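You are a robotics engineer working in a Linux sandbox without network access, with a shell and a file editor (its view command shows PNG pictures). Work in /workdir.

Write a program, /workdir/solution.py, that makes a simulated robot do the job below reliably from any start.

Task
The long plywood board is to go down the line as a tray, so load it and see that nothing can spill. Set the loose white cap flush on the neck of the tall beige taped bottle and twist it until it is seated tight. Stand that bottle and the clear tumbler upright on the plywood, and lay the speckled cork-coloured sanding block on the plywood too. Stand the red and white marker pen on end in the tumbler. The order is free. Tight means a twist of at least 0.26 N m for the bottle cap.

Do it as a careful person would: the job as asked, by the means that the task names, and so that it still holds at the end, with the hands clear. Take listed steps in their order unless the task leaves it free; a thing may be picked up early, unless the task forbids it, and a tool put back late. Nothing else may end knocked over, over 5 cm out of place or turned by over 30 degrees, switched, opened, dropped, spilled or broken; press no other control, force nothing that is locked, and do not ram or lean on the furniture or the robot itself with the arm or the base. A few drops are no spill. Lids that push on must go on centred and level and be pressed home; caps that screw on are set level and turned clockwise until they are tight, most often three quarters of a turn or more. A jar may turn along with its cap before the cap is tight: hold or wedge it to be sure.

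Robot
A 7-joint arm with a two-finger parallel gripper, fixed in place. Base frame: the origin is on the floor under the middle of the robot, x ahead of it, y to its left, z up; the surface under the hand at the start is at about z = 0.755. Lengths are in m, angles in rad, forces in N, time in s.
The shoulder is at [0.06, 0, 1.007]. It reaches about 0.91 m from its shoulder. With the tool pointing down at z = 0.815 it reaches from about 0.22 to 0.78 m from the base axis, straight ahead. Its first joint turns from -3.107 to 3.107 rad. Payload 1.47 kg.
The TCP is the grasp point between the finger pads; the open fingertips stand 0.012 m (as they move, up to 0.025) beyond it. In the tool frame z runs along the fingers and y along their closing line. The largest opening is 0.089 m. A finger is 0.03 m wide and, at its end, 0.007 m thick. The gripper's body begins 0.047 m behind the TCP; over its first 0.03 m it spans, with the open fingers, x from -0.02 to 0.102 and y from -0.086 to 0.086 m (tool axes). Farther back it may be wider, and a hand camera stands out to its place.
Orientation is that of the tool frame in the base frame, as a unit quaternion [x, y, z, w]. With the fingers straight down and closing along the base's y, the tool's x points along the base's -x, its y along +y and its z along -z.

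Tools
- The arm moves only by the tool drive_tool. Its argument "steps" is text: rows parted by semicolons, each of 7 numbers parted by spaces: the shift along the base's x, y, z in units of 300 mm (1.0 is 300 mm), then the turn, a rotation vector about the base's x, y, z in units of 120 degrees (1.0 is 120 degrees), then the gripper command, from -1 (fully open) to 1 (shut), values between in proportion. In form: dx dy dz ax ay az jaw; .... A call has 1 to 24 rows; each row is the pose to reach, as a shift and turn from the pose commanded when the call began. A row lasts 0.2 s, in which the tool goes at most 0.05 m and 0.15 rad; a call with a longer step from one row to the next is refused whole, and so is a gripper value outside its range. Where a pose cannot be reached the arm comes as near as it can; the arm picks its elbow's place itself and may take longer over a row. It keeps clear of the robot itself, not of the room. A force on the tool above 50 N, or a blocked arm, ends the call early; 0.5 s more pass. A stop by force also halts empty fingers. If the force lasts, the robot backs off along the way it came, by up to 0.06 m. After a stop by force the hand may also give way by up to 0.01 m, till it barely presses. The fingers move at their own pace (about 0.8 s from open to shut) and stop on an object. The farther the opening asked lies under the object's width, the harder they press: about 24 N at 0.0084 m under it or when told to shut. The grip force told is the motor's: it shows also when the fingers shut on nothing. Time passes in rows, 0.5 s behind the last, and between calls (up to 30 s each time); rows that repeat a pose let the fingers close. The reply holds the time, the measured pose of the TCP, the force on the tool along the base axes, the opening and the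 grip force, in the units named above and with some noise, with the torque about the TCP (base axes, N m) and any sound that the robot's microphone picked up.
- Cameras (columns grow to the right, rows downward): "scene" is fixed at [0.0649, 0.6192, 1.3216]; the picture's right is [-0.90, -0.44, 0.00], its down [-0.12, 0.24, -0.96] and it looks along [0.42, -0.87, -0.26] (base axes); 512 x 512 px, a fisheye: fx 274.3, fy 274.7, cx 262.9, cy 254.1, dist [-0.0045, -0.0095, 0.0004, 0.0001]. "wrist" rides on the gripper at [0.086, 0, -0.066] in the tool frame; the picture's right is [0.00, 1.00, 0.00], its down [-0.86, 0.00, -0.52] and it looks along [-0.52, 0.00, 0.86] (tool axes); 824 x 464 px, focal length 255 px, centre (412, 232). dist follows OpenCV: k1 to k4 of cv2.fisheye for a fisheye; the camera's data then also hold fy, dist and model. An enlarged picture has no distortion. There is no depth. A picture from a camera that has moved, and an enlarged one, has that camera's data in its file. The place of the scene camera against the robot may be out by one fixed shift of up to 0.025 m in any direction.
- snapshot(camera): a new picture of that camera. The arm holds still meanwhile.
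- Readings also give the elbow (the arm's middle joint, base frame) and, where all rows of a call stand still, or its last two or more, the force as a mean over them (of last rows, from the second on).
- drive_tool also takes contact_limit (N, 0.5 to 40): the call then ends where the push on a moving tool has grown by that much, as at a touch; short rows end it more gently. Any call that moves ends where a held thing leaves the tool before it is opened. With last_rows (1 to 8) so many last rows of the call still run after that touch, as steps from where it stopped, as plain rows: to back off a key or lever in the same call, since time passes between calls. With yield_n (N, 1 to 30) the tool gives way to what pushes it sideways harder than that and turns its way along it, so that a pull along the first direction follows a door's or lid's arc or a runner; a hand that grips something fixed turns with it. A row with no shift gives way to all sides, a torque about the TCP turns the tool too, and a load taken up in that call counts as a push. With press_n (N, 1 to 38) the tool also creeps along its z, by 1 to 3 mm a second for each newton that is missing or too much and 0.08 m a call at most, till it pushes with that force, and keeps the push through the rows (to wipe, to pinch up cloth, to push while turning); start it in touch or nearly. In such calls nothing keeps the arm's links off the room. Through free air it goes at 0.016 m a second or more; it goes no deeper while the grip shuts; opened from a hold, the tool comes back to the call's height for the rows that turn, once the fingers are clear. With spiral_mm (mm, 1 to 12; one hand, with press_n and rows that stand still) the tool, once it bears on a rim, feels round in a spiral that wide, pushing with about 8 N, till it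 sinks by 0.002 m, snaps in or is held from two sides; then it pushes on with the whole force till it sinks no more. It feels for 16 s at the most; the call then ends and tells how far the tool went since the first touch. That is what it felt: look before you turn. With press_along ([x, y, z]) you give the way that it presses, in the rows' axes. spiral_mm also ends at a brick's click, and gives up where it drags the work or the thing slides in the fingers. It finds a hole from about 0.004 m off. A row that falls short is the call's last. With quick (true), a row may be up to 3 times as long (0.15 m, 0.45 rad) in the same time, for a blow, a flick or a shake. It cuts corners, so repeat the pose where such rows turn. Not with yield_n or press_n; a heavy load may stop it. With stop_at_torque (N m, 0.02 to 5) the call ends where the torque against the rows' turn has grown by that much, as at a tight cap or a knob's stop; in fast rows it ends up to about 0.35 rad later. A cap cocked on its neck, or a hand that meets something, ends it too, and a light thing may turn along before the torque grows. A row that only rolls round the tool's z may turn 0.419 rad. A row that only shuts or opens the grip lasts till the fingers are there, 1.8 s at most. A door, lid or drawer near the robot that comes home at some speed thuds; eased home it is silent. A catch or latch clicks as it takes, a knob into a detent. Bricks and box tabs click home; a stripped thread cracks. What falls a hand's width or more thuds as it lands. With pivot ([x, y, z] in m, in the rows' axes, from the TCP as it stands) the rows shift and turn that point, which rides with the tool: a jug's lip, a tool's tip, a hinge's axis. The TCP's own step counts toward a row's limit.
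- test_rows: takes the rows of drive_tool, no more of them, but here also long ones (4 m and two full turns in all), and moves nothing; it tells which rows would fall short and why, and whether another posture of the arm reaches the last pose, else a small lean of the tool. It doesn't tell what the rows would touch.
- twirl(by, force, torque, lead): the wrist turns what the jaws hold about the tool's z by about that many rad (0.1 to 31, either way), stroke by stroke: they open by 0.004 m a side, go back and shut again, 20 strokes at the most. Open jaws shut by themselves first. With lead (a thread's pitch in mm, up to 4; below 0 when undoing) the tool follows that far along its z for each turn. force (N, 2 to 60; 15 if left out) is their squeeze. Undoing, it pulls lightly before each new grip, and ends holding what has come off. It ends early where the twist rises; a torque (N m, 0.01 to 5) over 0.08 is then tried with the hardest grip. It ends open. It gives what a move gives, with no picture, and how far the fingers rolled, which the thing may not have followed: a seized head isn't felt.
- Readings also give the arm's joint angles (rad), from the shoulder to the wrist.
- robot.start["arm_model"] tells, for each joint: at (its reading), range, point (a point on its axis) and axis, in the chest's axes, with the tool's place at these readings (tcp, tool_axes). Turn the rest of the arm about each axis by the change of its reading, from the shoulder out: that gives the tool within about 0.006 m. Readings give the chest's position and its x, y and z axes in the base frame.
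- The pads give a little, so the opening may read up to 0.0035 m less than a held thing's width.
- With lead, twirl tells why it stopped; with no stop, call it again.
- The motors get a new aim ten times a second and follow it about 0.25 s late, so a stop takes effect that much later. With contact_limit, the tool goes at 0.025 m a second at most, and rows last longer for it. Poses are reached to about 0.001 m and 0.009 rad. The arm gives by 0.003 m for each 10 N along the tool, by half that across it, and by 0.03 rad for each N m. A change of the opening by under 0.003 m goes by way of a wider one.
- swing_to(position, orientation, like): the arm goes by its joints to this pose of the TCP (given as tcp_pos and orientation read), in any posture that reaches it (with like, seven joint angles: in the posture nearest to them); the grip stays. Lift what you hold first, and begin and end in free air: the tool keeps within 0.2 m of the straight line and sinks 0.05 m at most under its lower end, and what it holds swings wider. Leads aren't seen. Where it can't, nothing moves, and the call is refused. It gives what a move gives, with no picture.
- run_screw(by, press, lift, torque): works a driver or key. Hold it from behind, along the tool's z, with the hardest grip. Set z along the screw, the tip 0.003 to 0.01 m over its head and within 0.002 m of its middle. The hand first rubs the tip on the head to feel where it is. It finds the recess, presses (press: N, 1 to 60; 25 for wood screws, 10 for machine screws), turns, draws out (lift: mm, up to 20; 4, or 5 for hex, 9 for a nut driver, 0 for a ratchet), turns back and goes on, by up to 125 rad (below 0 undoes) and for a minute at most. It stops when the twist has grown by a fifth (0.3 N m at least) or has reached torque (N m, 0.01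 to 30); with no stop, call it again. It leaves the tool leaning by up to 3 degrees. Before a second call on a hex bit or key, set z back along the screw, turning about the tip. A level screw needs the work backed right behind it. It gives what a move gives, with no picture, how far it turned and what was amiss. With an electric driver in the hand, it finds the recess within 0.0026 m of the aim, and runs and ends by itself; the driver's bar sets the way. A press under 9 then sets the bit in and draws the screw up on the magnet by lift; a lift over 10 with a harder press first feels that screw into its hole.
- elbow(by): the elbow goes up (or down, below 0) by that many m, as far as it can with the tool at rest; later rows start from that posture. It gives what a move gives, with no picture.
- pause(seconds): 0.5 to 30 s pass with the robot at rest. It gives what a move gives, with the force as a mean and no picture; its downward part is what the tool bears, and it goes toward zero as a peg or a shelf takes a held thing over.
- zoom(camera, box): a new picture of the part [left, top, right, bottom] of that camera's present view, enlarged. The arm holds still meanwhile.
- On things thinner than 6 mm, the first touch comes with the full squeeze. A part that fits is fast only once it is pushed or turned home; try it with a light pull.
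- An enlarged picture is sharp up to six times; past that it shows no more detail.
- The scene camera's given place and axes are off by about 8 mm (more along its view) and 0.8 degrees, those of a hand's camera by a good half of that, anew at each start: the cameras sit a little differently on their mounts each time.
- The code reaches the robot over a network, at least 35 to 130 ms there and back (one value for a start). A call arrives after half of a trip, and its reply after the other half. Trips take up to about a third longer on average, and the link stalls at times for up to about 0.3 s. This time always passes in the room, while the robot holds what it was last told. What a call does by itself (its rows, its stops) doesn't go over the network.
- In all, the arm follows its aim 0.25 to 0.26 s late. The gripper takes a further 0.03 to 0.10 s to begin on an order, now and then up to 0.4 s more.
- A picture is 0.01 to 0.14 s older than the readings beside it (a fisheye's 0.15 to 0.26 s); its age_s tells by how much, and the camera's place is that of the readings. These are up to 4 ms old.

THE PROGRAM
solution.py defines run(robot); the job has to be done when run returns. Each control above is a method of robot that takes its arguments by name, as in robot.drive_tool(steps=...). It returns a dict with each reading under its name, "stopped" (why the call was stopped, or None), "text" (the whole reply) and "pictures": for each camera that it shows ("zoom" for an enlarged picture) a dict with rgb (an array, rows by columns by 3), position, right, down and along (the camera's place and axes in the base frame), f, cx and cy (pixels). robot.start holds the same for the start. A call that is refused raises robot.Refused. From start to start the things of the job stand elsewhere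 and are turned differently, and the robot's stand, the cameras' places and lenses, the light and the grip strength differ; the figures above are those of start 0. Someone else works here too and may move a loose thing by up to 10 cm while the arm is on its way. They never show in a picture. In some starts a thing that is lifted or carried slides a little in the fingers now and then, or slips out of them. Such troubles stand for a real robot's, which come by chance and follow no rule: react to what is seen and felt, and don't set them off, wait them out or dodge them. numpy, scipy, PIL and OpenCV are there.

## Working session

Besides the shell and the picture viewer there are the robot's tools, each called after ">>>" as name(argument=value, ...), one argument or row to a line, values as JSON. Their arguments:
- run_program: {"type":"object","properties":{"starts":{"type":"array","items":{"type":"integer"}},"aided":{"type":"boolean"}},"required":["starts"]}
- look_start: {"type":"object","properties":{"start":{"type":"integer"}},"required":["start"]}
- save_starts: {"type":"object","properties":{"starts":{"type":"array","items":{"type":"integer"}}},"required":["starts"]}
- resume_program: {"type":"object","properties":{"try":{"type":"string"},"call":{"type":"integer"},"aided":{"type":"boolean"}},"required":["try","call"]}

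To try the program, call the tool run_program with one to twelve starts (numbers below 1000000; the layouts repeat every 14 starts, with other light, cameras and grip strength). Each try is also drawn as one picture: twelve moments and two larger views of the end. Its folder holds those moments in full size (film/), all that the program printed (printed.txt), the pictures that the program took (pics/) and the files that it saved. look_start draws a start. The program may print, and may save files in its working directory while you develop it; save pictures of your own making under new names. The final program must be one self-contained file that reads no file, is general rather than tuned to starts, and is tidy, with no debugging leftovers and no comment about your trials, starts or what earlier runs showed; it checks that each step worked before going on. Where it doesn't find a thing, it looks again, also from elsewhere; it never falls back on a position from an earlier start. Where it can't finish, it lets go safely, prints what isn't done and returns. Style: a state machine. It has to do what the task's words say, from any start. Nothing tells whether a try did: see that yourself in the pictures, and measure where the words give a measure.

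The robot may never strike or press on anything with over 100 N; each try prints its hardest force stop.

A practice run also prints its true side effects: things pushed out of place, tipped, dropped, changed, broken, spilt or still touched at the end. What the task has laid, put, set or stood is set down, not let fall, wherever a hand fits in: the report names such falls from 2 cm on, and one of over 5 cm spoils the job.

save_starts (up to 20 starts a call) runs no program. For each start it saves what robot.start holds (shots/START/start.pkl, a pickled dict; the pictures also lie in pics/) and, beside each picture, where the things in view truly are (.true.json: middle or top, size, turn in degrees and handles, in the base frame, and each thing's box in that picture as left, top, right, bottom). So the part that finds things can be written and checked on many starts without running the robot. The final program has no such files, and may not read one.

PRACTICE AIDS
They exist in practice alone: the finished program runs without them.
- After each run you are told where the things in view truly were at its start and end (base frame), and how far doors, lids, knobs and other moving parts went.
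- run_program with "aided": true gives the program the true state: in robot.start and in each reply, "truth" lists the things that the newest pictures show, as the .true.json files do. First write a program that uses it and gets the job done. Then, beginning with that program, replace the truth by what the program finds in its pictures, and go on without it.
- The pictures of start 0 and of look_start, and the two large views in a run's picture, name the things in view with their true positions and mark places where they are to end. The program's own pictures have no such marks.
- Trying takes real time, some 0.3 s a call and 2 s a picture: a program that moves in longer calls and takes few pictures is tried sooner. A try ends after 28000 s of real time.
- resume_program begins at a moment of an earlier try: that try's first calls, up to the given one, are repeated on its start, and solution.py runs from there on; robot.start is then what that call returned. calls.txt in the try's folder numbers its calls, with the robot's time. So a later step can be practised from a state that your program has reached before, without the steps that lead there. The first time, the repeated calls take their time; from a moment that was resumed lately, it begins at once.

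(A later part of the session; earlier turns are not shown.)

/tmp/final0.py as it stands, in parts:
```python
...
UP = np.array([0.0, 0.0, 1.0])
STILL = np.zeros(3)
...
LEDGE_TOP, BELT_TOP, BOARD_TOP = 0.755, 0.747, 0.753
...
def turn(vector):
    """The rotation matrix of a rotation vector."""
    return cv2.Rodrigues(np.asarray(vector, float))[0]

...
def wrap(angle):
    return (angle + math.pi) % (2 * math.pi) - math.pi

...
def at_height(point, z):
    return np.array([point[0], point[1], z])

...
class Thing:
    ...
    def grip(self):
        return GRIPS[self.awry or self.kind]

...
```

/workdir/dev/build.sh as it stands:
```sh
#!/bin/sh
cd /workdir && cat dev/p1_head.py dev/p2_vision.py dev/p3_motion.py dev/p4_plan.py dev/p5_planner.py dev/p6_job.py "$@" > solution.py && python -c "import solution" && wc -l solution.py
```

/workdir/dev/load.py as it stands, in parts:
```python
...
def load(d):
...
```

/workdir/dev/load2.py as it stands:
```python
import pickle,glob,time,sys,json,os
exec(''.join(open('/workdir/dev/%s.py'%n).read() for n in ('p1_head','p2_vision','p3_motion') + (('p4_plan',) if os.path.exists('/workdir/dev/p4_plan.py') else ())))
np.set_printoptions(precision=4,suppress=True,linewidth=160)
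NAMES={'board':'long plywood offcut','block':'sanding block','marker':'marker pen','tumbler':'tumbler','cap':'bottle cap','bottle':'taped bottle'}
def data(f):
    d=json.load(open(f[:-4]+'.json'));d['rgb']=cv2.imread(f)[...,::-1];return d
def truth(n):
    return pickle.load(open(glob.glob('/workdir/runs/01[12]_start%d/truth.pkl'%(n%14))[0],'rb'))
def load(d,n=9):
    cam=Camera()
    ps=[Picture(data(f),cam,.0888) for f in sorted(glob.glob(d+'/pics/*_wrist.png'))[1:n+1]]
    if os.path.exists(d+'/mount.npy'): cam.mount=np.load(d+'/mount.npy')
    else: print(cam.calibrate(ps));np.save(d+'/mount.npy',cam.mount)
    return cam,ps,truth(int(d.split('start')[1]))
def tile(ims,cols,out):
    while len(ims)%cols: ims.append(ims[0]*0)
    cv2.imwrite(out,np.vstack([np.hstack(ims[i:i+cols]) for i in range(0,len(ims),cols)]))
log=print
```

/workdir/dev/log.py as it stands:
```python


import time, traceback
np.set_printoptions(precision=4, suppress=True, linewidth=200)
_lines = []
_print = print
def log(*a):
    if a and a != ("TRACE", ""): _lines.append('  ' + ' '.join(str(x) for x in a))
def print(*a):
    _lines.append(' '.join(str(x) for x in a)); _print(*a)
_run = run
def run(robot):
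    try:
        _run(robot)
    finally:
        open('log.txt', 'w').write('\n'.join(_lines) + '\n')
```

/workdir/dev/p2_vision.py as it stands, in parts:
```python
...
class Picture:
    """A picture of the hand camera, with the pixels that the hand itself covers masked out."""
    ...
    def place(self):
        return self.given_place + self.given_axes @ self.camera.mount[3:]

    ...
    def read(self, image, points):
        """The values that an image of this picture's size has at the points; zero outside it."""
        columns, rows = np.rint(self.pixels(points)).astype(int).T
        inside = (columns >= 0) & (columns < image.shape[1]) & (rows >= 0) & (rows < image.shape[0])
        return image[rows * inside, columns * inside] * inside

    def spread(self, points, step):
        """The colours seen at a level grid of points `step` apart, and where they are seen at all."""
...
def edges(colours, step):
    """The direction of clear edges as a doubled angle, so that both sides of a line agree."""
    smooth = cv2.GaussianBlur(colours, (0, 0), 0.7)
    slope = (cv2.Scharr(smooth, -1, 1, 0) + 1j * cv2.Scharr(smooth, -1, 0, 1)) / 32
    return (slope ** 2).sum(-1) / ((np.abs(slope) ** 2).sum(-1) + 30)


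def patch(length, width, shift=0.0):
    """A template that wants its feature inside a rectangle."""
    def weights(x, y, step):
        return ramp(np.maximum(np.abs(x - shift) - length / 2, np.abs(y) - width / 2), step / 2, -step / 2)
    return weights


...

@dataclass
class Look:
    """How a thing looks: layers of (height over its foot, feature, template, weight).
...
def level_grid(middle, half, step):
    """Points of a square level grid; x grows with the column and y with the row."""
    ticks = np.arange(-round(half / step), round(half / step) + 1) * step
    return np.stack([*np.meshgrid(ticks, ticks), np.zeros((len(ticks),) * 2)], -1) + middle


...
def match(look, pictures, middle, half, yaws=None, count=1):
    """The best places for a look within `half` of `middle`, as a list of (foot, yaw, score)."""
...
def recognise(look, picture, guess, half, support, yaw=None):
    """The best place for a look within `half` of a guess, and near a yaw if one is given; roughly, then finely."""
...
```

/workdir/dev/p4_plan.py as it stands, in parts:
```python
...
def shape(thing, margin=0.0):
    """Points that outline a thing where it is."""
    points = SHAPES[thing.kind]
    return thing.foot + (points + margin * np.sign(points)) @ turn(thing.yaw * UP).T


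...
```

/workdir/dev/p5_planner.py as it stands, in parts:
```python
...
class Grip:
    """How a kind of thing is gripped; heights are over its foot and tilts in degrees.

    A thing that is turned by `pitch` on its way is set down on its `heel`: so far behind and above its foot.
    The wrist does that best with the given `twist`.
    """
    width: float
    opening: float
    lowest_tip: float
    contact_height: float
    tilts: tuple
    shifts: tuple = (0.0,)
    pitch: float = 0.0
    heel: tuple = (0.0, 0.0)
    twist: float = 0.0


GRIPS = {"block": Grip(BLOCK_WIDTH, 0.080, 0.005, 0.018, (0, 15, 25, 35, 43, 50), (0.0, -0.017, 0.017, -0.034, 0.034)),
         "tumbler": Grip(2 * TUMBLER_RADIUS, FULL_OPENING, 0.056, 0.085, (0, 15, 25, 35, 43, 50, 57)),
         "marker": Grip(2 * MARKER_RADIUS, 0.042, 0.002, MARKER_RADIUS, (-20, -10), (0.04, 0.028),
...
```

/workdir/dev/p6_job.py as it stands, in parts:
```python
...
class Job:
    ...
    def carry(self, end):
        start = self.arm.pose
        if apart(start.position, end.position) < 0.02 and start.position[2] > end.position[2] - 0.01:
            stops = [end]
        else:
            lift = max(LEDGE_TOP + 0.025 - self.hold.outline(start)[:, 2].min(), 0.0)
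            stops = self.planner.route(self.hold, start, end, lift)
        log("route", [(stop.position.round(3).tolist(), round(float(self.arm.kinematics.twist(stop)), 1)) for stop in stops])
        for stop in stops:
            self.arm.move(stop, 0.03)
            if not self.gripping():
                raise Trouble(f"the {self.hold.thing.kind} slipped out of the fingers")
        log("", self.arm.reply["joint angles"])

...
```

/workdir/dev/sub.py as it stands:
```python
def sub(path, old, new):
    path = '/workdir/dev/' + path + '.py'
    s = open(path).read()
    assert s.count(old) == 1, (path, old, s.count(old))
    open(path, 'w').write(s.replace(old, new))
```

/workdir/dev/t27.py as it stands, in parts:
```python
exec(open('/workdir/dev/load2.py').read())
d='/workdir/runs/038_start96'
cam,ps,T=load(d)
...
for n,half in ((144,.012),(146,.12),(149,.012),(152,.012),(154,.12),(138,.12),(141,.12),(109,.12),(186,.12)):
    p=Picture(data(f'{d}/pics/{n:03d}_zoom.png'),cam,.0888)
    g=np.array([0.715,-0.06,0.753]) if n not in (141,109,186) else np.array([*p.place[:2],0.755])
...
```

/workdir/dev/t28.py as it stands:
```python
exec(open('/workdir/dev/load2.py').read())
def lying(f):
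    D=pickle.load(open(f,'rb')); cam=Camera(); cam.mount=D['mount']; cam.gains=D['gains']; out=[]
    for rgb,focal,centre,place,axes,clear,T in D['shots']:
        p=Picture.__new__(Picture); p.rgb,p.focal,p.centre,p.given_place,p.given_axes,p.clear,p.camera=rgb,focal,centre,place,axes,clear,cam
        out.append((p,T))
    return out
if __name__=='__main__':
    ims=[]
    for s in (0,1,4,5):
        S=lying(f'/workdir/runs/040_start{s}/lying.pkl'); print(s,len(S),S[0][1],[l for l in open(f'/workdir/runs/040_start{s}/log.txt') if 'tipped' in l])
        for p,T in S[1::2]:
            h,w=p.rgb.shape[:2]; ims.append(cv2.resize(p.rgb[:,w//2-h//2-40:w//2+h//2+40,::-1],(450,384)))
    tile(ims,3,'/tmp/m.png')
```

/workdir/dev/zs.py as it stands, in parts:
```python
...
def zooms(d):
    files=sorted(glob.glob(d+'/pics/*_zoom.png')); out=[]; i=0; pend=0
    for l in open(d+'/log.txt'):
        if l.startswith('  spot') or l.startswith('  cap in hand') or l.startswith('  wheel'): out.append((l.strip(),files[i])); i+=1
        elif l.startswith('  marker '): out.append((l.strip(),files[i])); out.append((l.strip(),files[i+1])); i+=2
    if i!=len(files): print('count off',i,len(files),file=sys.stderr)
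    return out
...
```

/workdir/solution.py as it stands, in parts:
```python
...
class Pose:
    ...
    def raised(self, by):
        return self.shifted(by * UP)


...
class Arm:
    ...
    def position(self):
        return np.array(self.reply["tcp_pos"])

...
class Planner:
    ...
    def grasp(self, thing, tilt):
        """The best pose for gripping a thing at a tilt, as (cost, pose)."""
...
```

View /tmp/m.png

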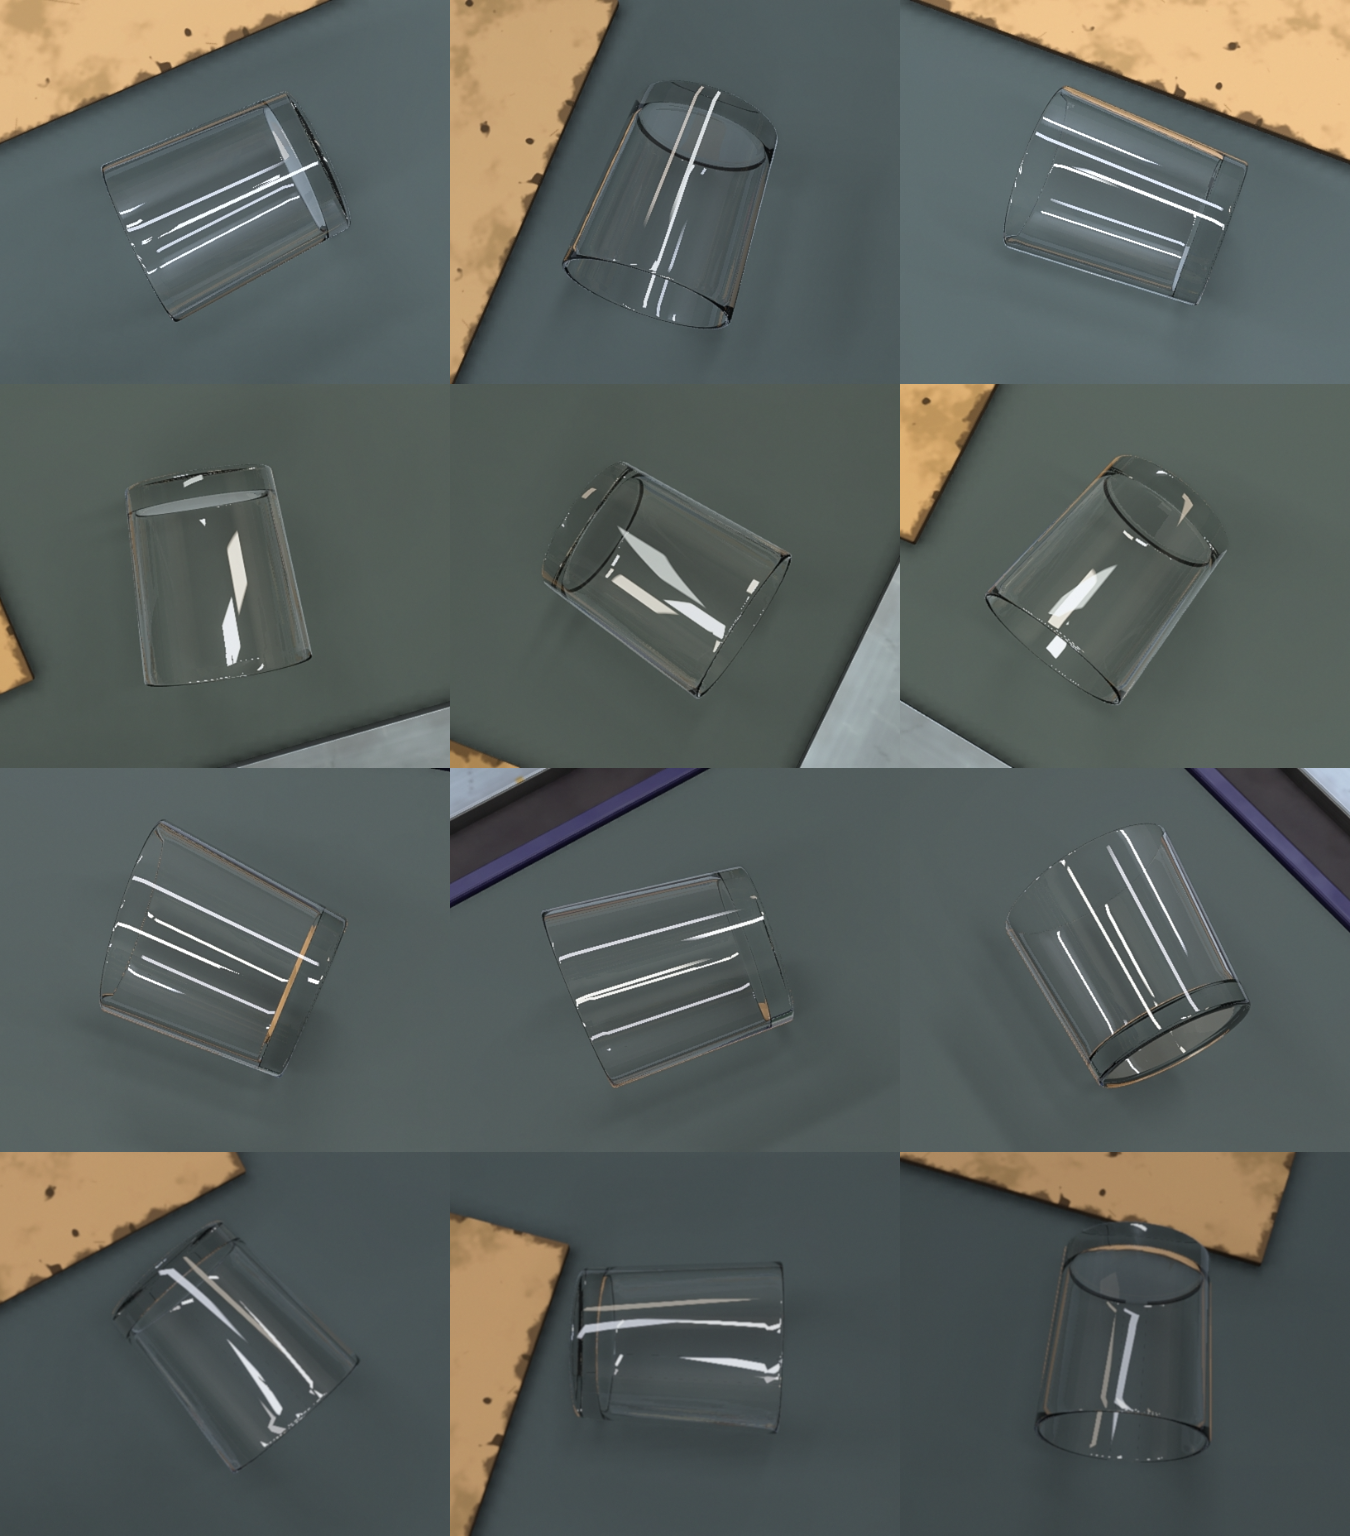

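```bash
cd /workdir && cat > dev/t29.py <<'E'
exec(open('/workdir/dev/t28.py').read().split("if __name__")[0])
def faint_edges(colours, step):
    return edges(colours * GAIN, step)
def flanks(length, radius, taper):
    def weights(x, y, step):
        distance = np.abs(y) - radius - taper * x
        direction = np.arctan2(*np.gradient(distance))
        return np.exp(-0.5 * (distance / step) ** 2 - 2j * direction) * (np.abs(x) < length / 2)
    return weights
S=[]
for s in (0,1,4,5):
    for i,(p,T) in enumerate(lying(f'/workdir/runs/040_start{s}/lying.pkl')):
        S.append((f'{s}.{i}',p,at_height(T['centre'],0.747),math.radians(T['yaw']+90)))
d='/workdir/runs/038_start96'; cam,ps,T=load(d)
for n in (146,144,154,152): S.append((f'96.{n}',Picture(data(f'{d}/pics/{n:03d}_zoom.png'),cam,.0888),np.array([0.696,-0.066,0.753]),math.radians(71)))
if __name__=='__main__':
  ims=[];GAIN=2.5
  for name,p,foot,yaw in S:
    if name.endswith(('.1','144')):
        grid=foot+level_grid(STILL,0.065,0.0008)@turn(yaw*UP).T
        c,_=p.spread(grid+0.037*UP,0.0008); e=faint_edges(c,0)
        im=np.dstack([np.clip(e.real,0,1),0*e.real,np.clip(-e.real,0,1)])*255
        both=np.vstack([np.clip(c[...,::-1]*1.5,0,255),im]).astype(np.uint8); both=cv2.resize(both,None,fx=2.4,fy=2.4,interpolation=cv2.INTER_NEAREST)
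        for x in np.arange(-60,61,10):
            k=int(195+x*3); cv2.line(both,(k,190),(k,200),(0,255,0),1); cv2.line(both,(190,k),(200,k),(0,255,0),1)
        ims.append(both)
  tile(ims,5,'/tmp/m.png')
E
python dev/t29.py
```

```text
(no output)
```

View /tmp/m.png

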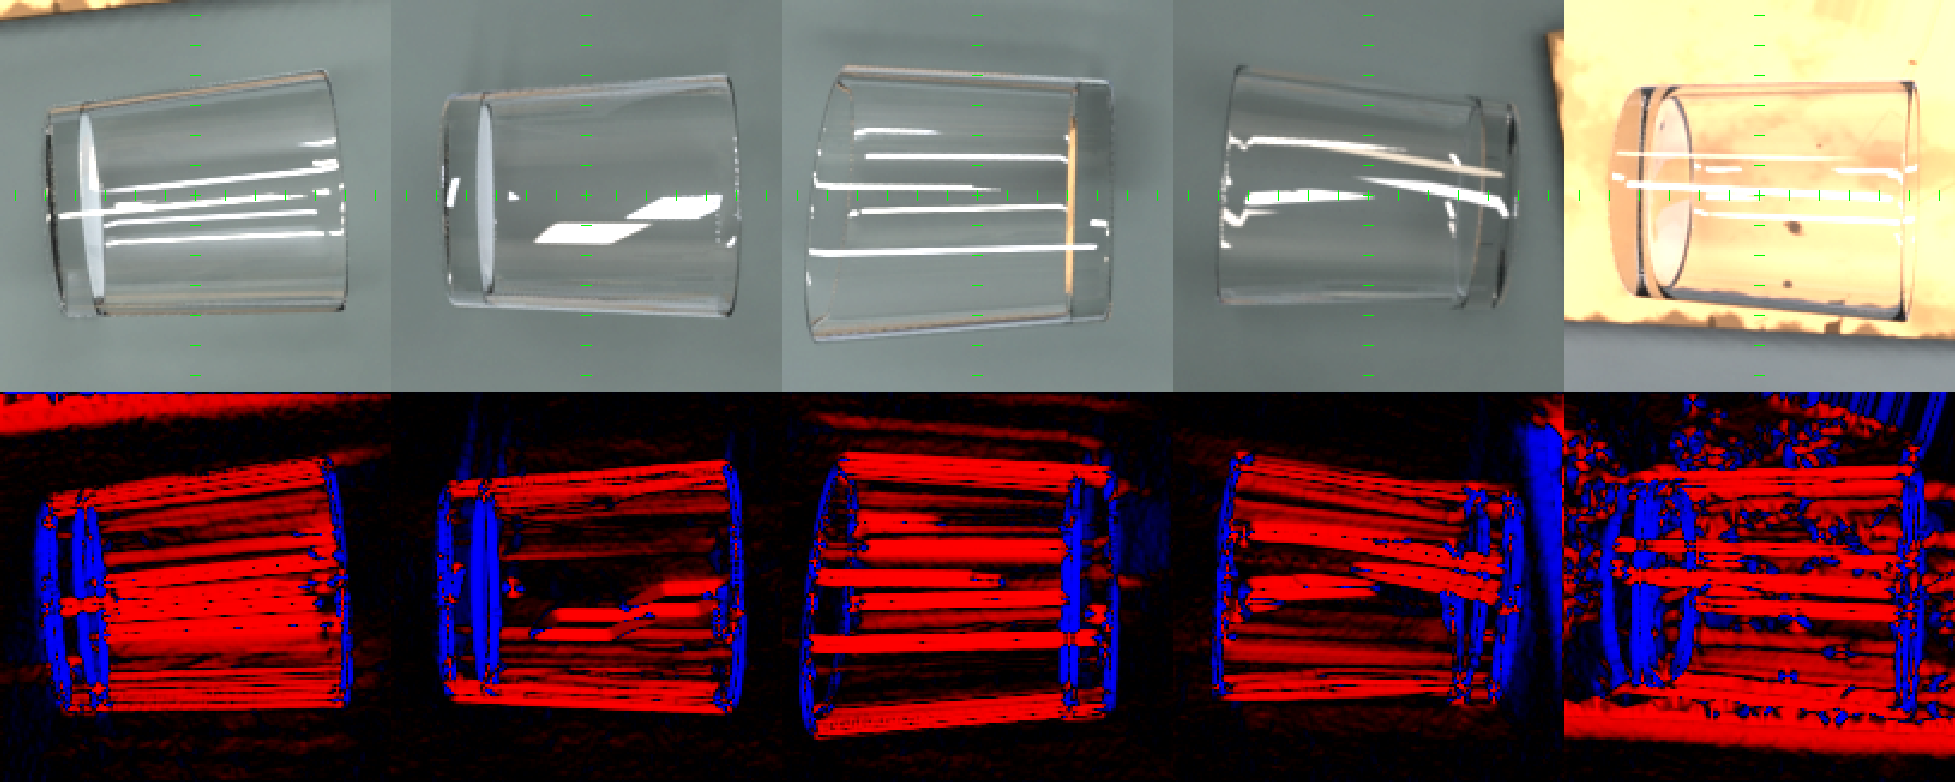

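```bash
cd /workdir && cat > dev/t30.py <<'E'
exec(open('/workdir/dev/t29.py').read().split("if __name__=='__main__':\n  ims")[0])
GAIN=2.0
def grain(template, crosswise=False):
    def weights(x, y, step):
        return template(x, y, step) * np.exp(-2j * np.arctan2(*np.gradient(x if crosswise else y)))
    return weights
def sides(x,y,step):
    d=np.abs(y)-0.0365-0.065*x
    return (np.abs(x)<0.046)*(np.exp(-0.5*(d/0.002)**2)-0.5*np.exp(-0.5*((d-0.007)/0.002)**2))
h=0.037
L=Look([(h,faint_edges,grain(sides),3),(h,faint_edges,grain(patch(0.07,0.06,0.009)),1),(h,faint_edges,grain(patch(0.022,0.056,-0.038),True),1.5),(h,faint_edges,grain(patch(0.005,0.07,0.047),True),1)],0.07,2*math.pi,0.001,0.5)
for name,p,foot,yaw in S:
    if name[0] in '45': yaw+=math.pi
    wide=name.endswith(('.0','.2','.4','146','154'))
    t=time.time();f,y,score=recognise(L,p,foot+(np.array([.04,-.03,0]) if wide else 0),0.12 if wide else 0.012,lambda f:foot[2])
    f2=match(L,[p],f,0.012,y+math.pi+np.radians(np.arange(-6,7)))[0]
    print(name,(1000*(f-foot)@turn(yaw*UP))[:2].round(1),round(math.degrees(wrap(y-yaw))),round(score,2),'flipped',round(f2[2],2),round(time.time()-t,1))
sc=[]
for r in (88,89,91,92,96):
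    d=f'/workdir/runs/038_start{r}'; cam,ps,T=load(d)
    for fn in sorted(glob.glob(d+'/pics/*_zoom.png'))[:14:2]:
        p=Picture(data(fn),cam,.0888)
        if p.place[2]<1.2: continue
        ray=p.given_axes@np.r_[(np.array(p.rgb.shape[1::-1])/2-p.centre)/p.focal,1]; g=p.place+ray*(0.753-p.place[2])/ray[2]
        f,y,score=recognise(L,p,g,0.12,lambda f:0.753); sc.append((round(float(score),2),r,fn[-12:-9]))
print(sorted(sc)[::-1])
E
python dev/t30.py
```

```text
0.0 [1.4 1.9] -3 0.36 flipped 0.26 2.9
0.1 [1.4 1.6] -4 0.39 flipped 0.27 4.7
0.2 [-57.4 -88.4] -7 0.19 flipped 0.23 2.9
0.3 [-11.6   2.6] -5 0.26 flipped 0.15 4.8
0.4 [ -79.8 -137.3] -3 0.22 flipped 0.25 2.9
0.5 [-4.9  1.2] -4 0.27 flipped 0.23 4.8
1.0 [2.  0.9] -1 0.38 flipped 0.28 2.9
1.1 [1.8 1. ] 0 0.42 flipped 0.29 4.7
1.2 [-5.5  2.1] 0 0.31 flipped 0.28 2.8
1.3 [-5.7  2.1] 0 0.34 flipped 0.3 4.8
1.4 [125.5  83.7] -79 0.22 flipped 0.26 2.8
1.5 [ 3.7 -0.8] -3 0.32 flipped 0.22 4.8
4.0 [-28.2  55. ] 5 0.08 flipped 0.07 2.9
4.1 [ 6.6 17.5] 3 0.24 flipped 0.26 4.7
4.2 [ 15.1 -16.5] 178 0.21 flipped 0.26 2.8
4.3 [2.5 9.7] 1 0.3 flipped 0.21 4.7
4.4 [  4.  -67.1] 88 0.21 flipped 0.16 2.8
4.5 [-6.4  6.1] 3 0.23 flipped 0.25 4.7
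5.0 [-154.    29.4] -97 0.22 flipped 0.25 2.8
5.1 [1.9 1. ] 3 0.24 flipped 0.18 4.8
5.2 [-152.5   19.4] -97 0.21 flipped 0.25 2.9
5.3 [0.6 1.4] 4 0.28 flipped 0.17 4.7
5.4 [-143.2   31.8] -97 0.22 flipped 0.25 2.8
5.5 [-12.2  -1. ] 5 0.31 flipped 0.2 4.7
96.146 [ 3.9 -1. ] 2 0.31 flipped 0.25 2.8
96.144 [ 4.5 -0.9] 2 0.34 flipped 0.27 4.6
96.154 [-15.7   7.3] -96 0.21 flipped 0.18 2.8
96.152 [-15.4   7.1] -90 0.23 flipped 0.19 4.7
True
True
True
True
[(0.49, 88, '079'), (0.43, 89, '082'), (0.38, 92, '080'), (0.3, 91, '110'), (0.28, 92, '109'), (0.28, 91, '080'), (0.28, 89, '110'), (0.27, 96, '099'), (0.27, 96, '071'), (0.27, 88, '066'), (0.26, 89, '074'), (0.26, 88, '035'), (0.25, 96, '080'), (0.25, 96, '065'), (0.25, 88, '108'), (0.24, 92, '073'), (0.24, 92, '067'), (0.24, 89, '068'), (0.23, 92, '036'), (0.23, 91, '072'), (0.23, 91, '066'), (0.21, 88, '072'), (0.2, 91, '035'), (0.2, 89, '037'), (0.19, 96, '035')]
```

```bash
cd /workdir && cat > /tmp/ed.py <<'E'
import sys,re; sys.path.insert(0,'dev')
from sub import sub
s=open('dev/p2_vision.py').read()
a=s.index('def flanks'); b=s.index('@dataclass\nclass Look')
open('dev/p2_vision.py','w').write(s[:a]+s[b:])
sub('p5_planner','''    The wrist does that best with the given `twist`.
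''','''    The wrist does that best with the given `twist`. It is carried so far over the bench, its `clearance`, that it
    does not drag if it slides in the fingers.
''')
sub('p5_planner','''    twist: float = 0.0
''','''    twist: float = 0.0
    clearance: float = 0.025
''')
sub('p5_planner','''0.085, (0, 15, 25, 35, 43, 50, 57)),''','''0.085, (0, 15, 25, 35, 43, 50, 57), clearance=0.037),''')
sub('p6_job','''lift = max(LEDGE_TOP + 0.025 - self.hold''','''lift = max(LEDGE_TOP + self.hold.grip.clearance - self.hold''')
E
python /tmp/ed.py && dev/build.sh dev/log.py; cat runs/03[1-8]_start*/log.txt | grep "spot tumbler" | awk '{for(i=1;i<=NF;i++) if($i=="score") s=$(i+1); if($NF=="0.012") print substr(s,1,3)}' | sort | uniq -c | tr '\n' ';'; grep -E "spot tumbler.*score 0\.(4|5|6)" runs/03[1-8]_start*/log.txt | grep -v "start96" | cut -c6-130 | head -30
```

```text
1584 solution.py
      1 0.0;      3 0.1;      2 0.2;      2 0.3;      3 0.5;     18 0.6;     64 0.7;    162 0.8;    185 0.9;031_start57/log.txt:  spot tumbler [0.4051 0.2427 0.755 ] yaw 0 score 0.63 off 3.3 0.012
032_start61/log.txt:  spot tumbler [ 0.3577 -0.0724  0.755 ] yaw 0 score 0.67 off 1.8 0.012
032_start63/log.txt:  spot tumbler [0.7657 0.0629 0.753 ] yaw 0 score 0.67 off 1.5 0.012
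032_start65/log.txt:  spot tumbler [0.3666 0.2036 0.755 ] yaw 0 score 0.61 off 0.6 0.012
032_start65/log.txt:  spot tumbler [0.3671 0.2023 0.755 ] yaw 0 score 0.53 off 1.4 0.012
032_start68/log.txt:  spot tumbler [ 0.2235 -0.1288  0.755 ] yaw 0 score 0.68 off 1.5 0.012
033_start75/log.txt:  spot tumbler [ 0.3574 -0.0722  0.755 ] yaw 0 score 0.66 off 0.9 0.012
033_start79/log.txt:  spot tumbler [0.3667 0.2038 0.755 ] yaw 0 score 0.64 off 1.4 0.012
033_start79/log.txt:  spot tumbler [0.3692 0.2018 0.755 ] yaw 0 score 0.57 off 3.2 0.012
034_start85/log.txt:  spot tumbler [0.4054 0.2427 0.755 ] yaw 0 score 0.67 off 2.8 0.012
036_start5/log.txt:  spot tumbler [ 0.3581 -0.0738  0.755 ] yaw 0 score 0.65 off 1.3 0.012
037_start5/log.txt:  spot tumbler [ 0.3573 -0.0735  0.755 ] yaw 0 score 0.64 off 1.9 0.012
038_start89/log.txt:  spot tumbler [ 0.3593 -0.0728  0.755 ] yaw 0 score 0.67 off 1.5 0.012
038_start93/log.txt:  spot tumbler [0.3683 0.2021 0.755 ] yaw 0 score 0.62 off 0.5 0.012
038_start93/log.txt:  spot tumbler [0.3713 0.2002 0.755 ] yaw 0 score 0.50 off 3.5 0.012
```

```bash
cd /workdir && cat > /tmp/ed.py <<'E'
import sys,re; sys.path.insert(0,'dev')
from sub import sub
sub('p5_planner','''# How high the hand stops for a look over what it is going to grip, and over each goal before it sets a thing down.
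HOVER = 0.05
ENTRIES = {"board": 0.025, "belt": 0.025, "tumbler": 0.10, "bottle": 0.045}''','''# How high the hand stops for a look over what it is going to grip, and before it goes down into or onto a thing.
HOVER = 0.05
ENTRIES = {"tumbler": 0.10, "bottle": 0.045}''')
sub('p5_planner','pose.raised(max(ENTRIES[goal], HOVER))]','pose.raised(max(ENTRIES.get(goal, 0.0), HOVER))]')
sub('p5_planner','hold.grasp.raised(0.025), self','hold.grasp.raised(hold.grip.clearance), self')
sub('p6_job','pose.raised(ENTRIES[goal])','pose.raised(ENTRIES.get(goal, self.hold.grip.clearance))')
sub('p6_job','self.hold.grasp.raised(0.025))','self.hold.grasp.raised(self.hold.grip.clearance))')
sub('p6_job','pose.position[2] > 0.03:','pose.position[2] > self.hold.grip.clearance + 0.005:')
E
python /tmp/ed.py && dev/build.sh dev/log.py && grep -n "ENTRIES" solution.py
```

```text
1584 solution.py
882:ENTRIES = {"tumbler": 0.10, "bottle": 0.045}
1075:            poses = [pose, pose.raised(max(ENTRIES.get(goal, 0.0), HOVER))]
1259:            entry = pose.raised(ENTRIES.get(goal, self.hold.grip.clearance))
```

>>> run_program(
  starts=[98,99,100,101,102,103,104,105,106,107],
)

```text
start 98: the program ran to its end; ended at 882 s after 494 calls; force stops 0; side effects: none; picture: runs/041_start98/film.png
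truly, at the start (base frame, m): taped bottle middle [0.515, 0.113, 0.881], turned -154.0 degrees; sanding block middle [0.142, 0.501, 0.77], turned 143.0 degrees; long plywood offcut middle [0.619, 0.521, 0.75], turned -123.0 degrees; tumbler middle [0.281, 0.231, 0.801], turned 92.0 degrees; marker pen middle [0.063, 0.612, 0.764], turned 95.0 degrees; shoe hammer middle [0.019, 0.469, 0.767], turned 139.0 degrees
truly, at the end (base frame, m): taped bottle middle [0.713, 0.464, 0.879], turned 176.0 degrees; sanding block middle [0.525, 0.582, 0.768], turned 51.0 degrees; long plywood offcut middle [0.619, 0.521, 0.75], turned -123.0 degrees; tumbler middle [0.617, 0.521, 0.799], turned 173.0 degrees; marker pen middle [0.195, 0.582, 0.76], turned 74.0 degrees; bottle cap middle [0.713, 0.464, 1.002], turned -175.0 degrees
truly, parts that move: pliers handle turns from 0 (shut) to 30 (open) degrees: 0 at the start, 0 to 0 on the way, 0 at the end
DELIVER: a move was stopped: stopped in row 6: the held thing left the tool; the commanded pose is now the measured one
DELIVER: a move was stopped: stopped in row 15: the held thing left the tool; the commanded pose is now the measured one
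PICK: the marker has been moved
PICK: the marker has been moved
PICK: the marker has been moved
PICK: the marker has been moved
PICK: the marker has been moved
PICK: the marker has been moved
PICK: the marker has been moved
The cap took a twist of 0.36 N m.
Not done: stand the marker in the tumbler.

start 99: the program ran to its end; ended at 572 s after 348 calls; force stops 0; side effects: none; picture: runs/041_start99/film.png
truly, at the start (base frame, m): taped bottle middle [0.525, 0.03, 0.881], turned -51.0 degrees; sanding block middle [0.219, 0.495, 0.77], turned 143.0 degrees; long plywood offcut middle [0.431, 0.529, 0.75], turned -128.0 degrees; tumbler middle [0.407, 0.244, 0.801], turned 130.0 degrees; marker pen middle [0.117, 0.619, 0.764], turned 147.0 degrees
truly, at the end (base frame, m): taped bottle middle [0.52, 0.459, 0.879], turned -81.0 degrees; sanding block middle [0.348, 0.597, 0.768], turned 53.0 degrees; long plywood offcut middle [0.431, 0.529, 0.75], turned -128.0 degrees; tumbler middle [0.433, 0.527, 0.799], turned 150.0 degrees; marker pen middle [0.442, 0.536, 0.825], turned 52.0 degrees; bottle cap middle [0.52, 0.459, 1.002], turned -178.0 degrees; ink pad middle [0.301, 0.371, 0.763], turned 135.0 degrees
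truly, parts that move: pliers handle turns from 0 (shut) to 30 (open) degrees: 0 at the start, 0 to 0 on the way, 0 at the end
The cap took a twist of 0.38 N m.

start 100: the program ran to its end; ended at 547 s after 322 calls; force stops 0; side effects: none; picture: runs/041_start100/film.png
truly, at the start (base frame, m): taped bottle middle [0.549, 0.277, 0.881], turned -88.0 degrees; sanding block middle [0.255, 0.558, 0.77], turned 139.0 degrees; long plywood offcut middle [0.578, 0.619, 0.75], turned -117.0 degrees; tumbler middle [0.371, 0.283, 0.801], turned -141.0 degrees; marker pen middle [0.153, 0.653, 0.764], turned 147.0 degrees
truly, at the end (base frame, m): taped bottle middle [0.674, 0.568, 0.879], turned -130.0 degrees; sanding block middle [0.48, 0.67, 0.768], turned 58.0 degrees; long plywood offcut middle [0.578, 0.619, 0.75], turned -117.0 degrees; tumbler middle [0.58, 0.622, 0.799], turned -156.0 degrees; marker pen middle [0.591, 0.638, 0.828], turned -129.0 degrees; bottle cap middle [0.674, 0.568, 1.002], turned -169.0 degrees
truly, parts that move: pliers handle turns from 0 (shut) to 30 (open) degrees: 0 at the start, 0 to 0 on the way, 0 at the end
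PICK: the block has been moved
DELIVER: a move was stopped: stopped in row 14: the held thing left the tool; the commanded pose is now the measured one
The cap took a twist of 0.37 N m.

start 101: the program ran to its end; ended at 566 s after 340 calls; force stops 0; side effects: none; picture: runs/041_start101/film.png
truly, at the start (base frame, m): taped bottle middle [0.374, -0.358, 0.881], turned 32.0 degrees; sanding block middle [0.48, 0.138, 0.77], turned 89.0 degrees; long plywood offcut middle [0.832, 0.008, 0.75], turned -165.0 degrees; tumbler middle [0.427, -0.158, 0.801], turned -47.0 degrees; marker pen middle [0.47, 0.311, 0.764], turned 102.0 degrees; ink pad middle [0.425, 0.006, 0.763], turned 90.0 degrees; shoe hammer middle [0.345, 0.215, 0.767], turned 94.0 degrees
truly, at the end (base frame, m): taped bottle middle [0.862, -0.097, 0.879], turned 19.0 degrees; sanding block middle [0.803, 0.114, 0.768], turned 8.0 degrees; long plywood offcut middle [0.832, 0.008, 0.75], turned -165.0 degrees; tumbler middle [0.832, 0.009, 0.799], turned 29.0 degrees; marker pen middle [0.668, 0.216, 0.757], turned 15.0 degrees; bottle cap middle [0.862, -0.097, 1.002], turned 163.0 degrees
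truly, parts that move: pliers handle turns from 0 (shut) to 30 (open) degrees: 0 at the start, 0 to 0 on the way, 0 at the end
DELIVER: a move was stopped: stopped in row 24: the held thing left the tool; the commanded pose is now the measured one
PICK: the arm cannot rise here
PICK: the arm cannot rise here
PICK: the arm cannot rise here
PICK: the arm cannot rise here
PICK: the arm cannot rise here
PICK: the arm cannot rise here
PICK: the arm cannot rise here
The cap took a twist of 0.39 N m.
Not done: stand the marker in the tumbler.

start 102: the program ran to its end; ended at 499 s after 302 calls; force stops 0; side effects: none; picture: runs/041_start102/film.png
truly, at the start (base frame, m): taped bottle middle [0.526, 0.106, 0.881], turned -14.0 degrees; sanding block middle [0.201, 0.443, 0.77], turned 143.0 degrees; long plywood offcut middle [0.351, 0.547, 0.75], turned -139.0 degrees; tumbler middle [0.388, 0.203, 0.801], turned -126.0 degrees; marker pen middle [0.098, 0.566, 0.764], turned 147.0 degrees
truly, at the end (base frame, m): taped bottle middle [0.434, 0.453, 0.879], turned -34.0 degrees; sanding block middle [0.279, 0.631, 0.768], turned 128.0 degrees; long plywood offcut middle [0.351, 0.547, 0.75], turned -139.0 degrees; tumbler middle [0.361, 0.536, 0.799], turned -96.0 degrees; marker pen middle [0.366, 0.545, 0.825], turned 59.0 degrees; bottle cap middle [0.434, 0.453, 1.002], turned -155.0 degrees; ink pad middle [0.282, 0.319, 0.763], turned 135.0 degrees
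truly, parts that move: pliers handle turns from 0 (shut) to 30 (open) degrees: 0 at the start, 0 to 0 on the way, 0 at the end
DELIVER: a move was stopped: stopped in row 13: the held thing left the tool; the commanded pose is now the measured one
The cap took a twist of 0.37 N m.

start 103: the program ran to its end; ended at 577 s after 333 calls; force stops 0; side effects: none; picture: runs/041_start103/film.png
truly, at the start (base frame, m): taped bottle middle [0.274, -0.277, 0.881], turned -68.0 degrees; sanding block middle [0.355, 0.21, 0.77], turned 98.0 degrees; long plywood offcut middle [0.754, -0.039, 0.75], turned -171.0 degrees; tumbler middle [0.359, -0.073, 0.801], turned -167.0 degrees; marker pen middle [0.37, 0.37, 0.764], turned 102.0 degrees; ink pad middle [0.325, 0.065, 0.763], turned 90.0 degrees
truly, at the end (base frame, m): taped bottle middle [0.772, -0.148, 0.879], turned -27.0 degrees; sanding block middle [0.737, 0.071, 0.768], turned 6.0 degrees; long plywood offcut middle [0.754, -0.039, 0.75], turned -171.0 degrees; tumbler middle [0.743, -0.04, 0.799], turned -158.0 degrees; marker pen middle [0.754, -0.041, 0.825], turned -4.0 degrees; bottle cap middle [0.772, -0.148, 1.002], turned -147.0 degrees
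truly, parts that move: pliers handle turns from 0 (shut) to 30 (open) degrees: 0 at the start, 0 to 0 on the way, 0 at the end
TIGHTEN: the cap is not down on its seat
The cap took a twist of 0.45 N m.

start 104: the program ran to its end; ended at 580 s after 338 calls; force stops 0; side effects: none; picture: runs/041_start104/film.png
truly, at the start (base frame, m): taped bottle middle [0.499, 0.023, 0.881], turned -126.0 degrees; sanding block middle [0.174, 0.47, 0.77], turned 143.0 degrees; long plywood offcut middle [0.622, 0.556, 0.75], turned -148.0 degrees; tumbler middle [0.379, 0.072, 0.801], turned -149.0 degrees; marker pen middle [0.071, 0.593, 0.764], turned 147.0 degrees
truly, at the end (base frame, m): taped bottle middle [0.679, 0.464, 0.879], turned -144.0 degrees; sanding block middle [0.562, 0.649, 0.768], turned 29.0 degrees; long plywood offcut middle [0.622, 0.556, 0.75], turned -148.0 degrees; tumbler middle [0.619, 0.554, 0.799], turned -26.0 degrees; marker pen middle [0.626, 0.566, 0.824], turned -133.0 degrees; bottle cap middle [0.679, 0.464, 1.002], turned -167.0 degrees
truly, parts that move: pliers handle turns from 0 (shut) to 30 (open) degrees: 0 at the start, 0 to 0 on the way, 0 at the end
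DELIVER: a move was stopped: stopped in row 24: the held thing left the tool; the commanded pose is now the measured one
PICK: the arm cannot rise here
PICK: the arm cannot rise here
PICK: the arm cannot rise here
PICK: the arm cannot rise here
The cap took a twist of 0.38 N m.

start 105: the program ran to its end; ended at 549 s after 325 calls; force stops 0; side effects: none; picture: runs/041_start105/film.png
truly, at the start (base frame, m): taped bottle middle [0.309, -0.316, 0.881], turned -2.0 degrees; sanding block middle [0.355, 0.146, 0.77], turned 98.0 degrees; long plywood offcut middle [0.765, 0.061, 0.75], turned -13.0 degrees; tumbler middle [0.244, -0.119, 0.801], turned -6.0 degrees; marker pen middle [0.379, 0.299, 0.764], turned -126.0 degrees
truly, at the end (base frame, m): taped bottle middle [0.737, -0.045, 0.879], turned -11.0 degrees; sanding block middle [0.79, 0.168, 0.768], turned 170.0 degrees; long plywood offcut middle [0.765, 0.061, 0.75], turned -13.0 degrees; tumbler middle [0.762, 0.062, 0.799], turned 167.0 degrees; marker pen middle [0.774, 0.067, 0.825], turned -171.0 degrees; bottle cap middle [0.737, -0.045, 1.002], turned 129.0 degrees
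truly, parts that move: pliers handle turns from 0 (shut) to 30 (open) degrees: 0 at the start, 0 to 0 on the way, 0 at the end
DELIVER: a move was stopped: stopped in row 21: the held thing left the tool; the commanded pose is now the measured one
The cap took a twist of 0.40 N m.

start 106: the program ran to its end; ended at 646 s after 367 calls; force stops 0; side effects: none; picture: runs/041_start106/film.png
truly, at the start (base frame, m): taped bottle middle [0.521, 0.145, 0.881], turned -129.0 degrees; sanding block middle [0.171, 0.472, 0.77], turned 143.0 degrees; long plywood offcut middle [0.474, 0.714, 0.75], turned 71.0 degrees; tumbler middle [0.293, 0.18, 0.801], turned -20.0 degrees; marker pen middle [0.069, 0.596, 0.764], turned 147.0 degrees; bottle cap middle [0.415, 0.151, 0.763], turned 135.0 degrees; ink pad middle [0.253, 0.349, 0.763], turned 135.0 degrees
truly, at the end (base frame, m): taped bottle middle [0.58, 0.678, 0.879], turned -159.0 degrees; sanding block middle [0.37, 0.751, 0.768], turned 68.0 degrees; long plywood offcut middle [0.474, 0.714, 0.75], turned 71.0 degrees; tumbler middle [0.475, 0.717, 0.799], turned 94.0 degrees; marker pen middle [0.478, 0.728, 0.825], turned 62.0 degrees; bottle cap middle [0.58, 0.678, 1.002], turned -163.0 degrees
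truly, parts that move: pliers handle turns from 0 (shut) to 30 (open) degrees: 0 at the start, 0 to 0 on the way, 0 at the end
PICK: the block has been moved
The cap took a twist of 0.38 N m.

start 107: the program ran to its end; ended at 738 s after 469 calls; force stops 0; side effects: none; picture: runs/041_start107/film.png
truly, at the start (base frame, m): taped bottle middle [0.516, 0.112, 0.881], turned -45.0 degrees; sanding block middle [0.235, 0.479, 0.77], turned 143.0 degrees; long plywood offcut middle [0.493, 0.552, 0.75], turned -115.0 degrees; tumbler middle [0.368, 0.203, 0.801], turned 1.0 degrees; marker pen middle [0.132, 0.603, 0.764], turned 147.0 degrees
truly, at the end (base frame, m): taped bottle middle [0.593, 0.506, 0.879], turned -71.0 degrees; sanding block middle [0.395, 0.599, 0.768], turned 61.0 degrees; long plywood offcut middle [0.493, 0.552, 0.75], turned -115.0 degrees; tumbler middle [0.49, 0.542, 0.799], turned 19.0 degrees; marker pen middle [0.501, 0.549, 0.825], turned 50.0 degrees; bottle cap middle [0.593, 0.506, 1.002], turned -164.0 degrees; ink pad middle [0.316, 0.356, 0.763], turned 135.0 degrees
truly, parts that move: pliers handle turns from 0 (shut) to 30 (open) degrees: 0 at the start, 0 to 0 on the way, 0 at the end
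PICK: the tumbler is no longer in sight
PICK: the tumbler is no longer in sight
PICK: the tumbler has been moved
PICK: the tumbler is no longer in sight
PICK: the tumbler is no longer in sight
PICK: the tumbler has been moved
The cap took a twist of 0.35 N m.
```

```bash
cd /workdir && echo 98; sed -n '/grasp marker/,/spot bottle/p' runs/041_start98/log.txt | grep -v "spot tumbler" | cut -c1-150 | head -24; echo 101; sed -n '/grasp marker/,$p' runs/041_start101/log.txt | grep -v "spot tumbler"| cut -c1-150 | head -9; echo 104; grep -B3 -A3 "cannot rise" runs/041_start104/log.txt | grep -v "spot tumbler"| cut -c1-150 | head -22; echo 107; grep -E "tumbler" runs/041_start107/log.txt | cut -c1-130 | head -42
```

```text
98
  grasp marker [  5. -10.] 0.0197 22.7 [1.545, 0.96, 0.054, 1.091, -0.061, 1.269, -0.054]
  route [([0.06, 0.641, 0.812], 0.1), ([0.459, 0.539, 0.968], -0.2), ([0.459, 0.539, 0.968], -0.2)]
  stop: stopped in row 15: the held thing left the tool; the commanded pose is now the measured one
DELIVER: a move was stopped: stopped in row 15: the held thing left the tool; the commanded pose is now the measured one
  spot marker [0.2462 0.5071 0.747 ] yaw 45 score 0.14 off 29.5 0.012
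  spot marker [0.194  0.5824 0.747 ] yaw 72 score 0.88 off 91.0 0.12
  spot marker [0.1941 0.5825 0.747 ] yaw 72 score 0.89 off 0.2 0.012
  spot marker [0.1935 0.582  0.747 ] yaw 73 score 0.90 off 0.8 0.012
  spot marker [0.1887 0.5674 0.747 ] yaw 73 score 0.66 off 15.4 0.012
  spot marker [0.1876 0.5628 0.747 ] yaw 73 score 0.74 off 20.1 0.12
  spot marker [0.1876 0.563  0.747 ] yaw 73 score 0.75 off 0.2 0.012
PICK: the marker has been moved
  spot marker [0.1829 0.5486 0.755 ] yaw 253 score 0.60 off 15.1 0.012
  spot marker [0.1935 0.5823 0.747 ] yaw 73 score 0.89 off 20.2 0.12
  spot marker [0.1936 0.5823 0.747 ] yaw 73 score 0.90 off 0.0 0.012
  spot marker [0.1935 0.5821 0.747 ] yaw 73 score 0.90 off 0.2 0.012
  spot marker [0.189  0.5674 0.747 ] yaw 73 score 0.66 off 15.4 0.012
  spot marker [0.188  0.5631 0.747 ] yaw 73 score 0.75 off 19.8 0.12
  spot marker [0.1881 0.5632 0.747 ] yaw 74 score 0.75 off 0.1 0.012
PICK: the marker has been moved
  spot marker [0.1833 0.5489 0.755 ] yaw 253 score 0.60 off 15.1 0.012
  spot marker [0.1937 0.5827 0.747 ] yaw 73 score 0.89 off 20.2 0.12
  spot marker [0.1937 0.5827 0.747 ] yaw 73 score 0.90 off 0.0 0.012
  spot marker [0.1935 0.5822 0.747 ] yaw 73 score 0.90 off 0.5 0.012
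101
  grasp marker [ 61. -10.] 0.02 28.4 [0.744, 0.52, 0.028, 1.881, -0.216, 0.845, -0.86]
  route [([0.461, 0.35, 0.808], 1.1), ([0.735, 0.128, 0.978], -0.2), ([0.735, 0.128, 0.978], -0.2)]
  stop: stopped in row 24: the held thing left the tool; the commanded pose is now the measured one
DELIVER: a move was stopped: stopped in row 24: the held thing left the tool; the commanded pose is now the measured one
  spot marker [0.6456 0.1847 0.747 ] yaw 219 score 0.24 off 19.0 0.012
  spot marker [0.668  0.2151 0.747 ] yaw 16 score 0.89 off 56.6 0.12
  spot marker [0.6683 0.2152 0.747 ] yaw 16 score 0.90 off 0.3 0.012
  spot marker [0.6679 0.2155 0.747 ] yaw 15 score 0.90 off 0.5 0.012
PICK: the arm cannot rise here
104
  spot marker [0.3303 0.5986 0.747 ] yaw 59 score 0.88 off 58.1 0.12
  spot marker [0.3304 0.5989 0.747 ] yaw 59 score 0.90 off 0.2 0.012
  spot marker [0.3298 0.599  0.747 ] yaw 59 score 0.91 off 0.5 0.012
PICK: the arm cannot rise here
  spot marker [0.3298 0.5991 0.747 ] yaw 59 score 0.91 off 0.1 0.012
PICK: the arm cannot rise here
  spot marker [0.3297 0.5991 0.747 ] yaw 59 score 0.92 off 0.2 0.012
PICK: the arm cannot rise here
  spot marker [0.3297 0.5992 0.747 ] yaw 59 score 0.91 off 0.1 0.012
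PICK: the arm cannot rise here
  spot marker [0.3295 0.599  0.747 ] yaw 59 score 0.92 off 0.3 0.012
  spot marker [0.3286 0.5984 0.747 ] yaw 59 score 0.83 off 1.1 0.012
107
  spot tumbler [0.3694 0.2018 0.755 ] yaw 0 score 0.92 off 1.0 0.012
  spot tumbler [0.3684 0.2021 0.755 ] yaw 0 score 0.64 off 1.1 0.012
  spot tumbler [0.3708 0.2006 0.755 ] yaw 0 score 0.39 off 2.8 0.012
  spot tumbler [0.4049 0.2832 0.755 ] yaw 0 score 0.42 off 88.9 0.12
  spot tumbler [0.4048 0.2831 0.755 ] yaw 0 score 0.43 off 0.1 0.012
PICK: the tumbler is no longer in sight
  spot tumbler [0.3692 0.2018 0.755 ] yaw 0 score 0.92 off 0.9 0.012
  spot tumbler [0.3684 0.2012 0.755 ] yaw 0 score 0.77 off 1.0 0.012
  spot tumbler [0.37   0.1999 0.755 ] yaw 0 score 0.43 off 2.1 0.012
  spot tumbler [0.3689 0.1784 0.755 ] yaw 0 score 0.36 off 22.8 0.12
  spot tumbler [0.3689 0.1783 0.755 ] yaw 0 score 0.35 off 0.1 0.012
PICK: the tumbler is no longer in sight
  spot tumbler [0.3695 0.2018 0.755 ] yaw 0 score 0.92 off 1.2 0.012
  spot tumbler [0.3694 0.2021 0.755 ] yaw 0 score 0.60 off 0.3 0.012
  spot tumbler [0.3664 0.204  0.755 ] yaw 0 score 0.44 off 3.6 0.012
  spot tumbler [0.3585 0.3078 0.755 ] yaw 0 score 0.54 off 106.3 0.12
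  spot tumbler [0.3584 0.3079 0.755 ] yaw 0 score 0.54 off 0.1 0.012
PICK: the tumbler has been moved
  spot tumbler [0.3358 0.3052 0.755 ] yaw 0 score 0.07 off 22.8 0.012
  spot tumbler [0.3701 0.2035 0.755 ] yaw 0 score 0.68 off 105.1 0.12
  spot tumbler [0.3695 0.2018 0.755 ] yaw 0 score 0.84 off 1.8 0.012
  spot tumbler [0.3689 0.2019 0.755 ] yaw 0 score 0.93 off 0.6 0.012
  spot tumbler [0.368  0.2023 0.755 ] yaw 0 score 0.66 off 1.0 0.012
  spot tumbler [0.3718 0.1997 0.755 ] yaw 0 score 0.37 off 4.6 0.012
  spot tumbler [0.483  0.2551 0.755 ] yaw 0 score 0.32 off 126.6 0.12
  spot tumbler [0.4832 0.2547 0.755 ] yaw 0 score 0.32 off 0.4 0.012
PICK: the tumbler is no longer in sight
  spot tumbler [0.3694 0.2016 0.755 ] yaw 0 score 0.92 off 1.6 0.012
  spot tumbler [0.3682 0.2006 0.755 ] yaw 0 score 0.77 off 1.6 0.012
  spot tumbler [0.3692 0.1992 0.755 ] yaw 0 score 0.40 off 1.7 0.012
  spot tumbler [0.3694 0.1779 0.755 ] yaw 0 score 0.33 off 22.8 0.12
  spot tumbler [0.3694 0.1779 0.755 ] yaw 0 score 0.34 off 0.1 0.012
PICK: the tumbler is no longer in sight
  spot tumbler [0.3692 0.2017 0.755 ] yaw 0 score 0.93 off 1.5 0.012
  spot tumbler [0.3692 0.202  0.755 ] yaw 0 score 0.60 off 0.3 0.012
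  spot tumbler [0.3665 0.2043 0.755 ] yaw 0 score 0.42 off 3.6 0.012
  spot tumbler [0.3584 0.308  0.755 ] yaw 0 score 0.54 off 106.5 0.12
  spot tumbler [0.3584 0.308  0.755 ] yaw 0 score 0.55 off 0.1 0.012
PICK: the tumbler has been moved
  spot tumbler [0.3357 0.3052 0.755 ] yaw 0 score 0.07 off 22.8 0.012
  spot tumbler [0.3692 0.2031 0.755 ] yaw 0 score 0.71 off 105.5 0.12
  spot tumbler [0.3695 0.2022 0.755 ] yaw 0 score 0.82 off 1.0 0.012
```

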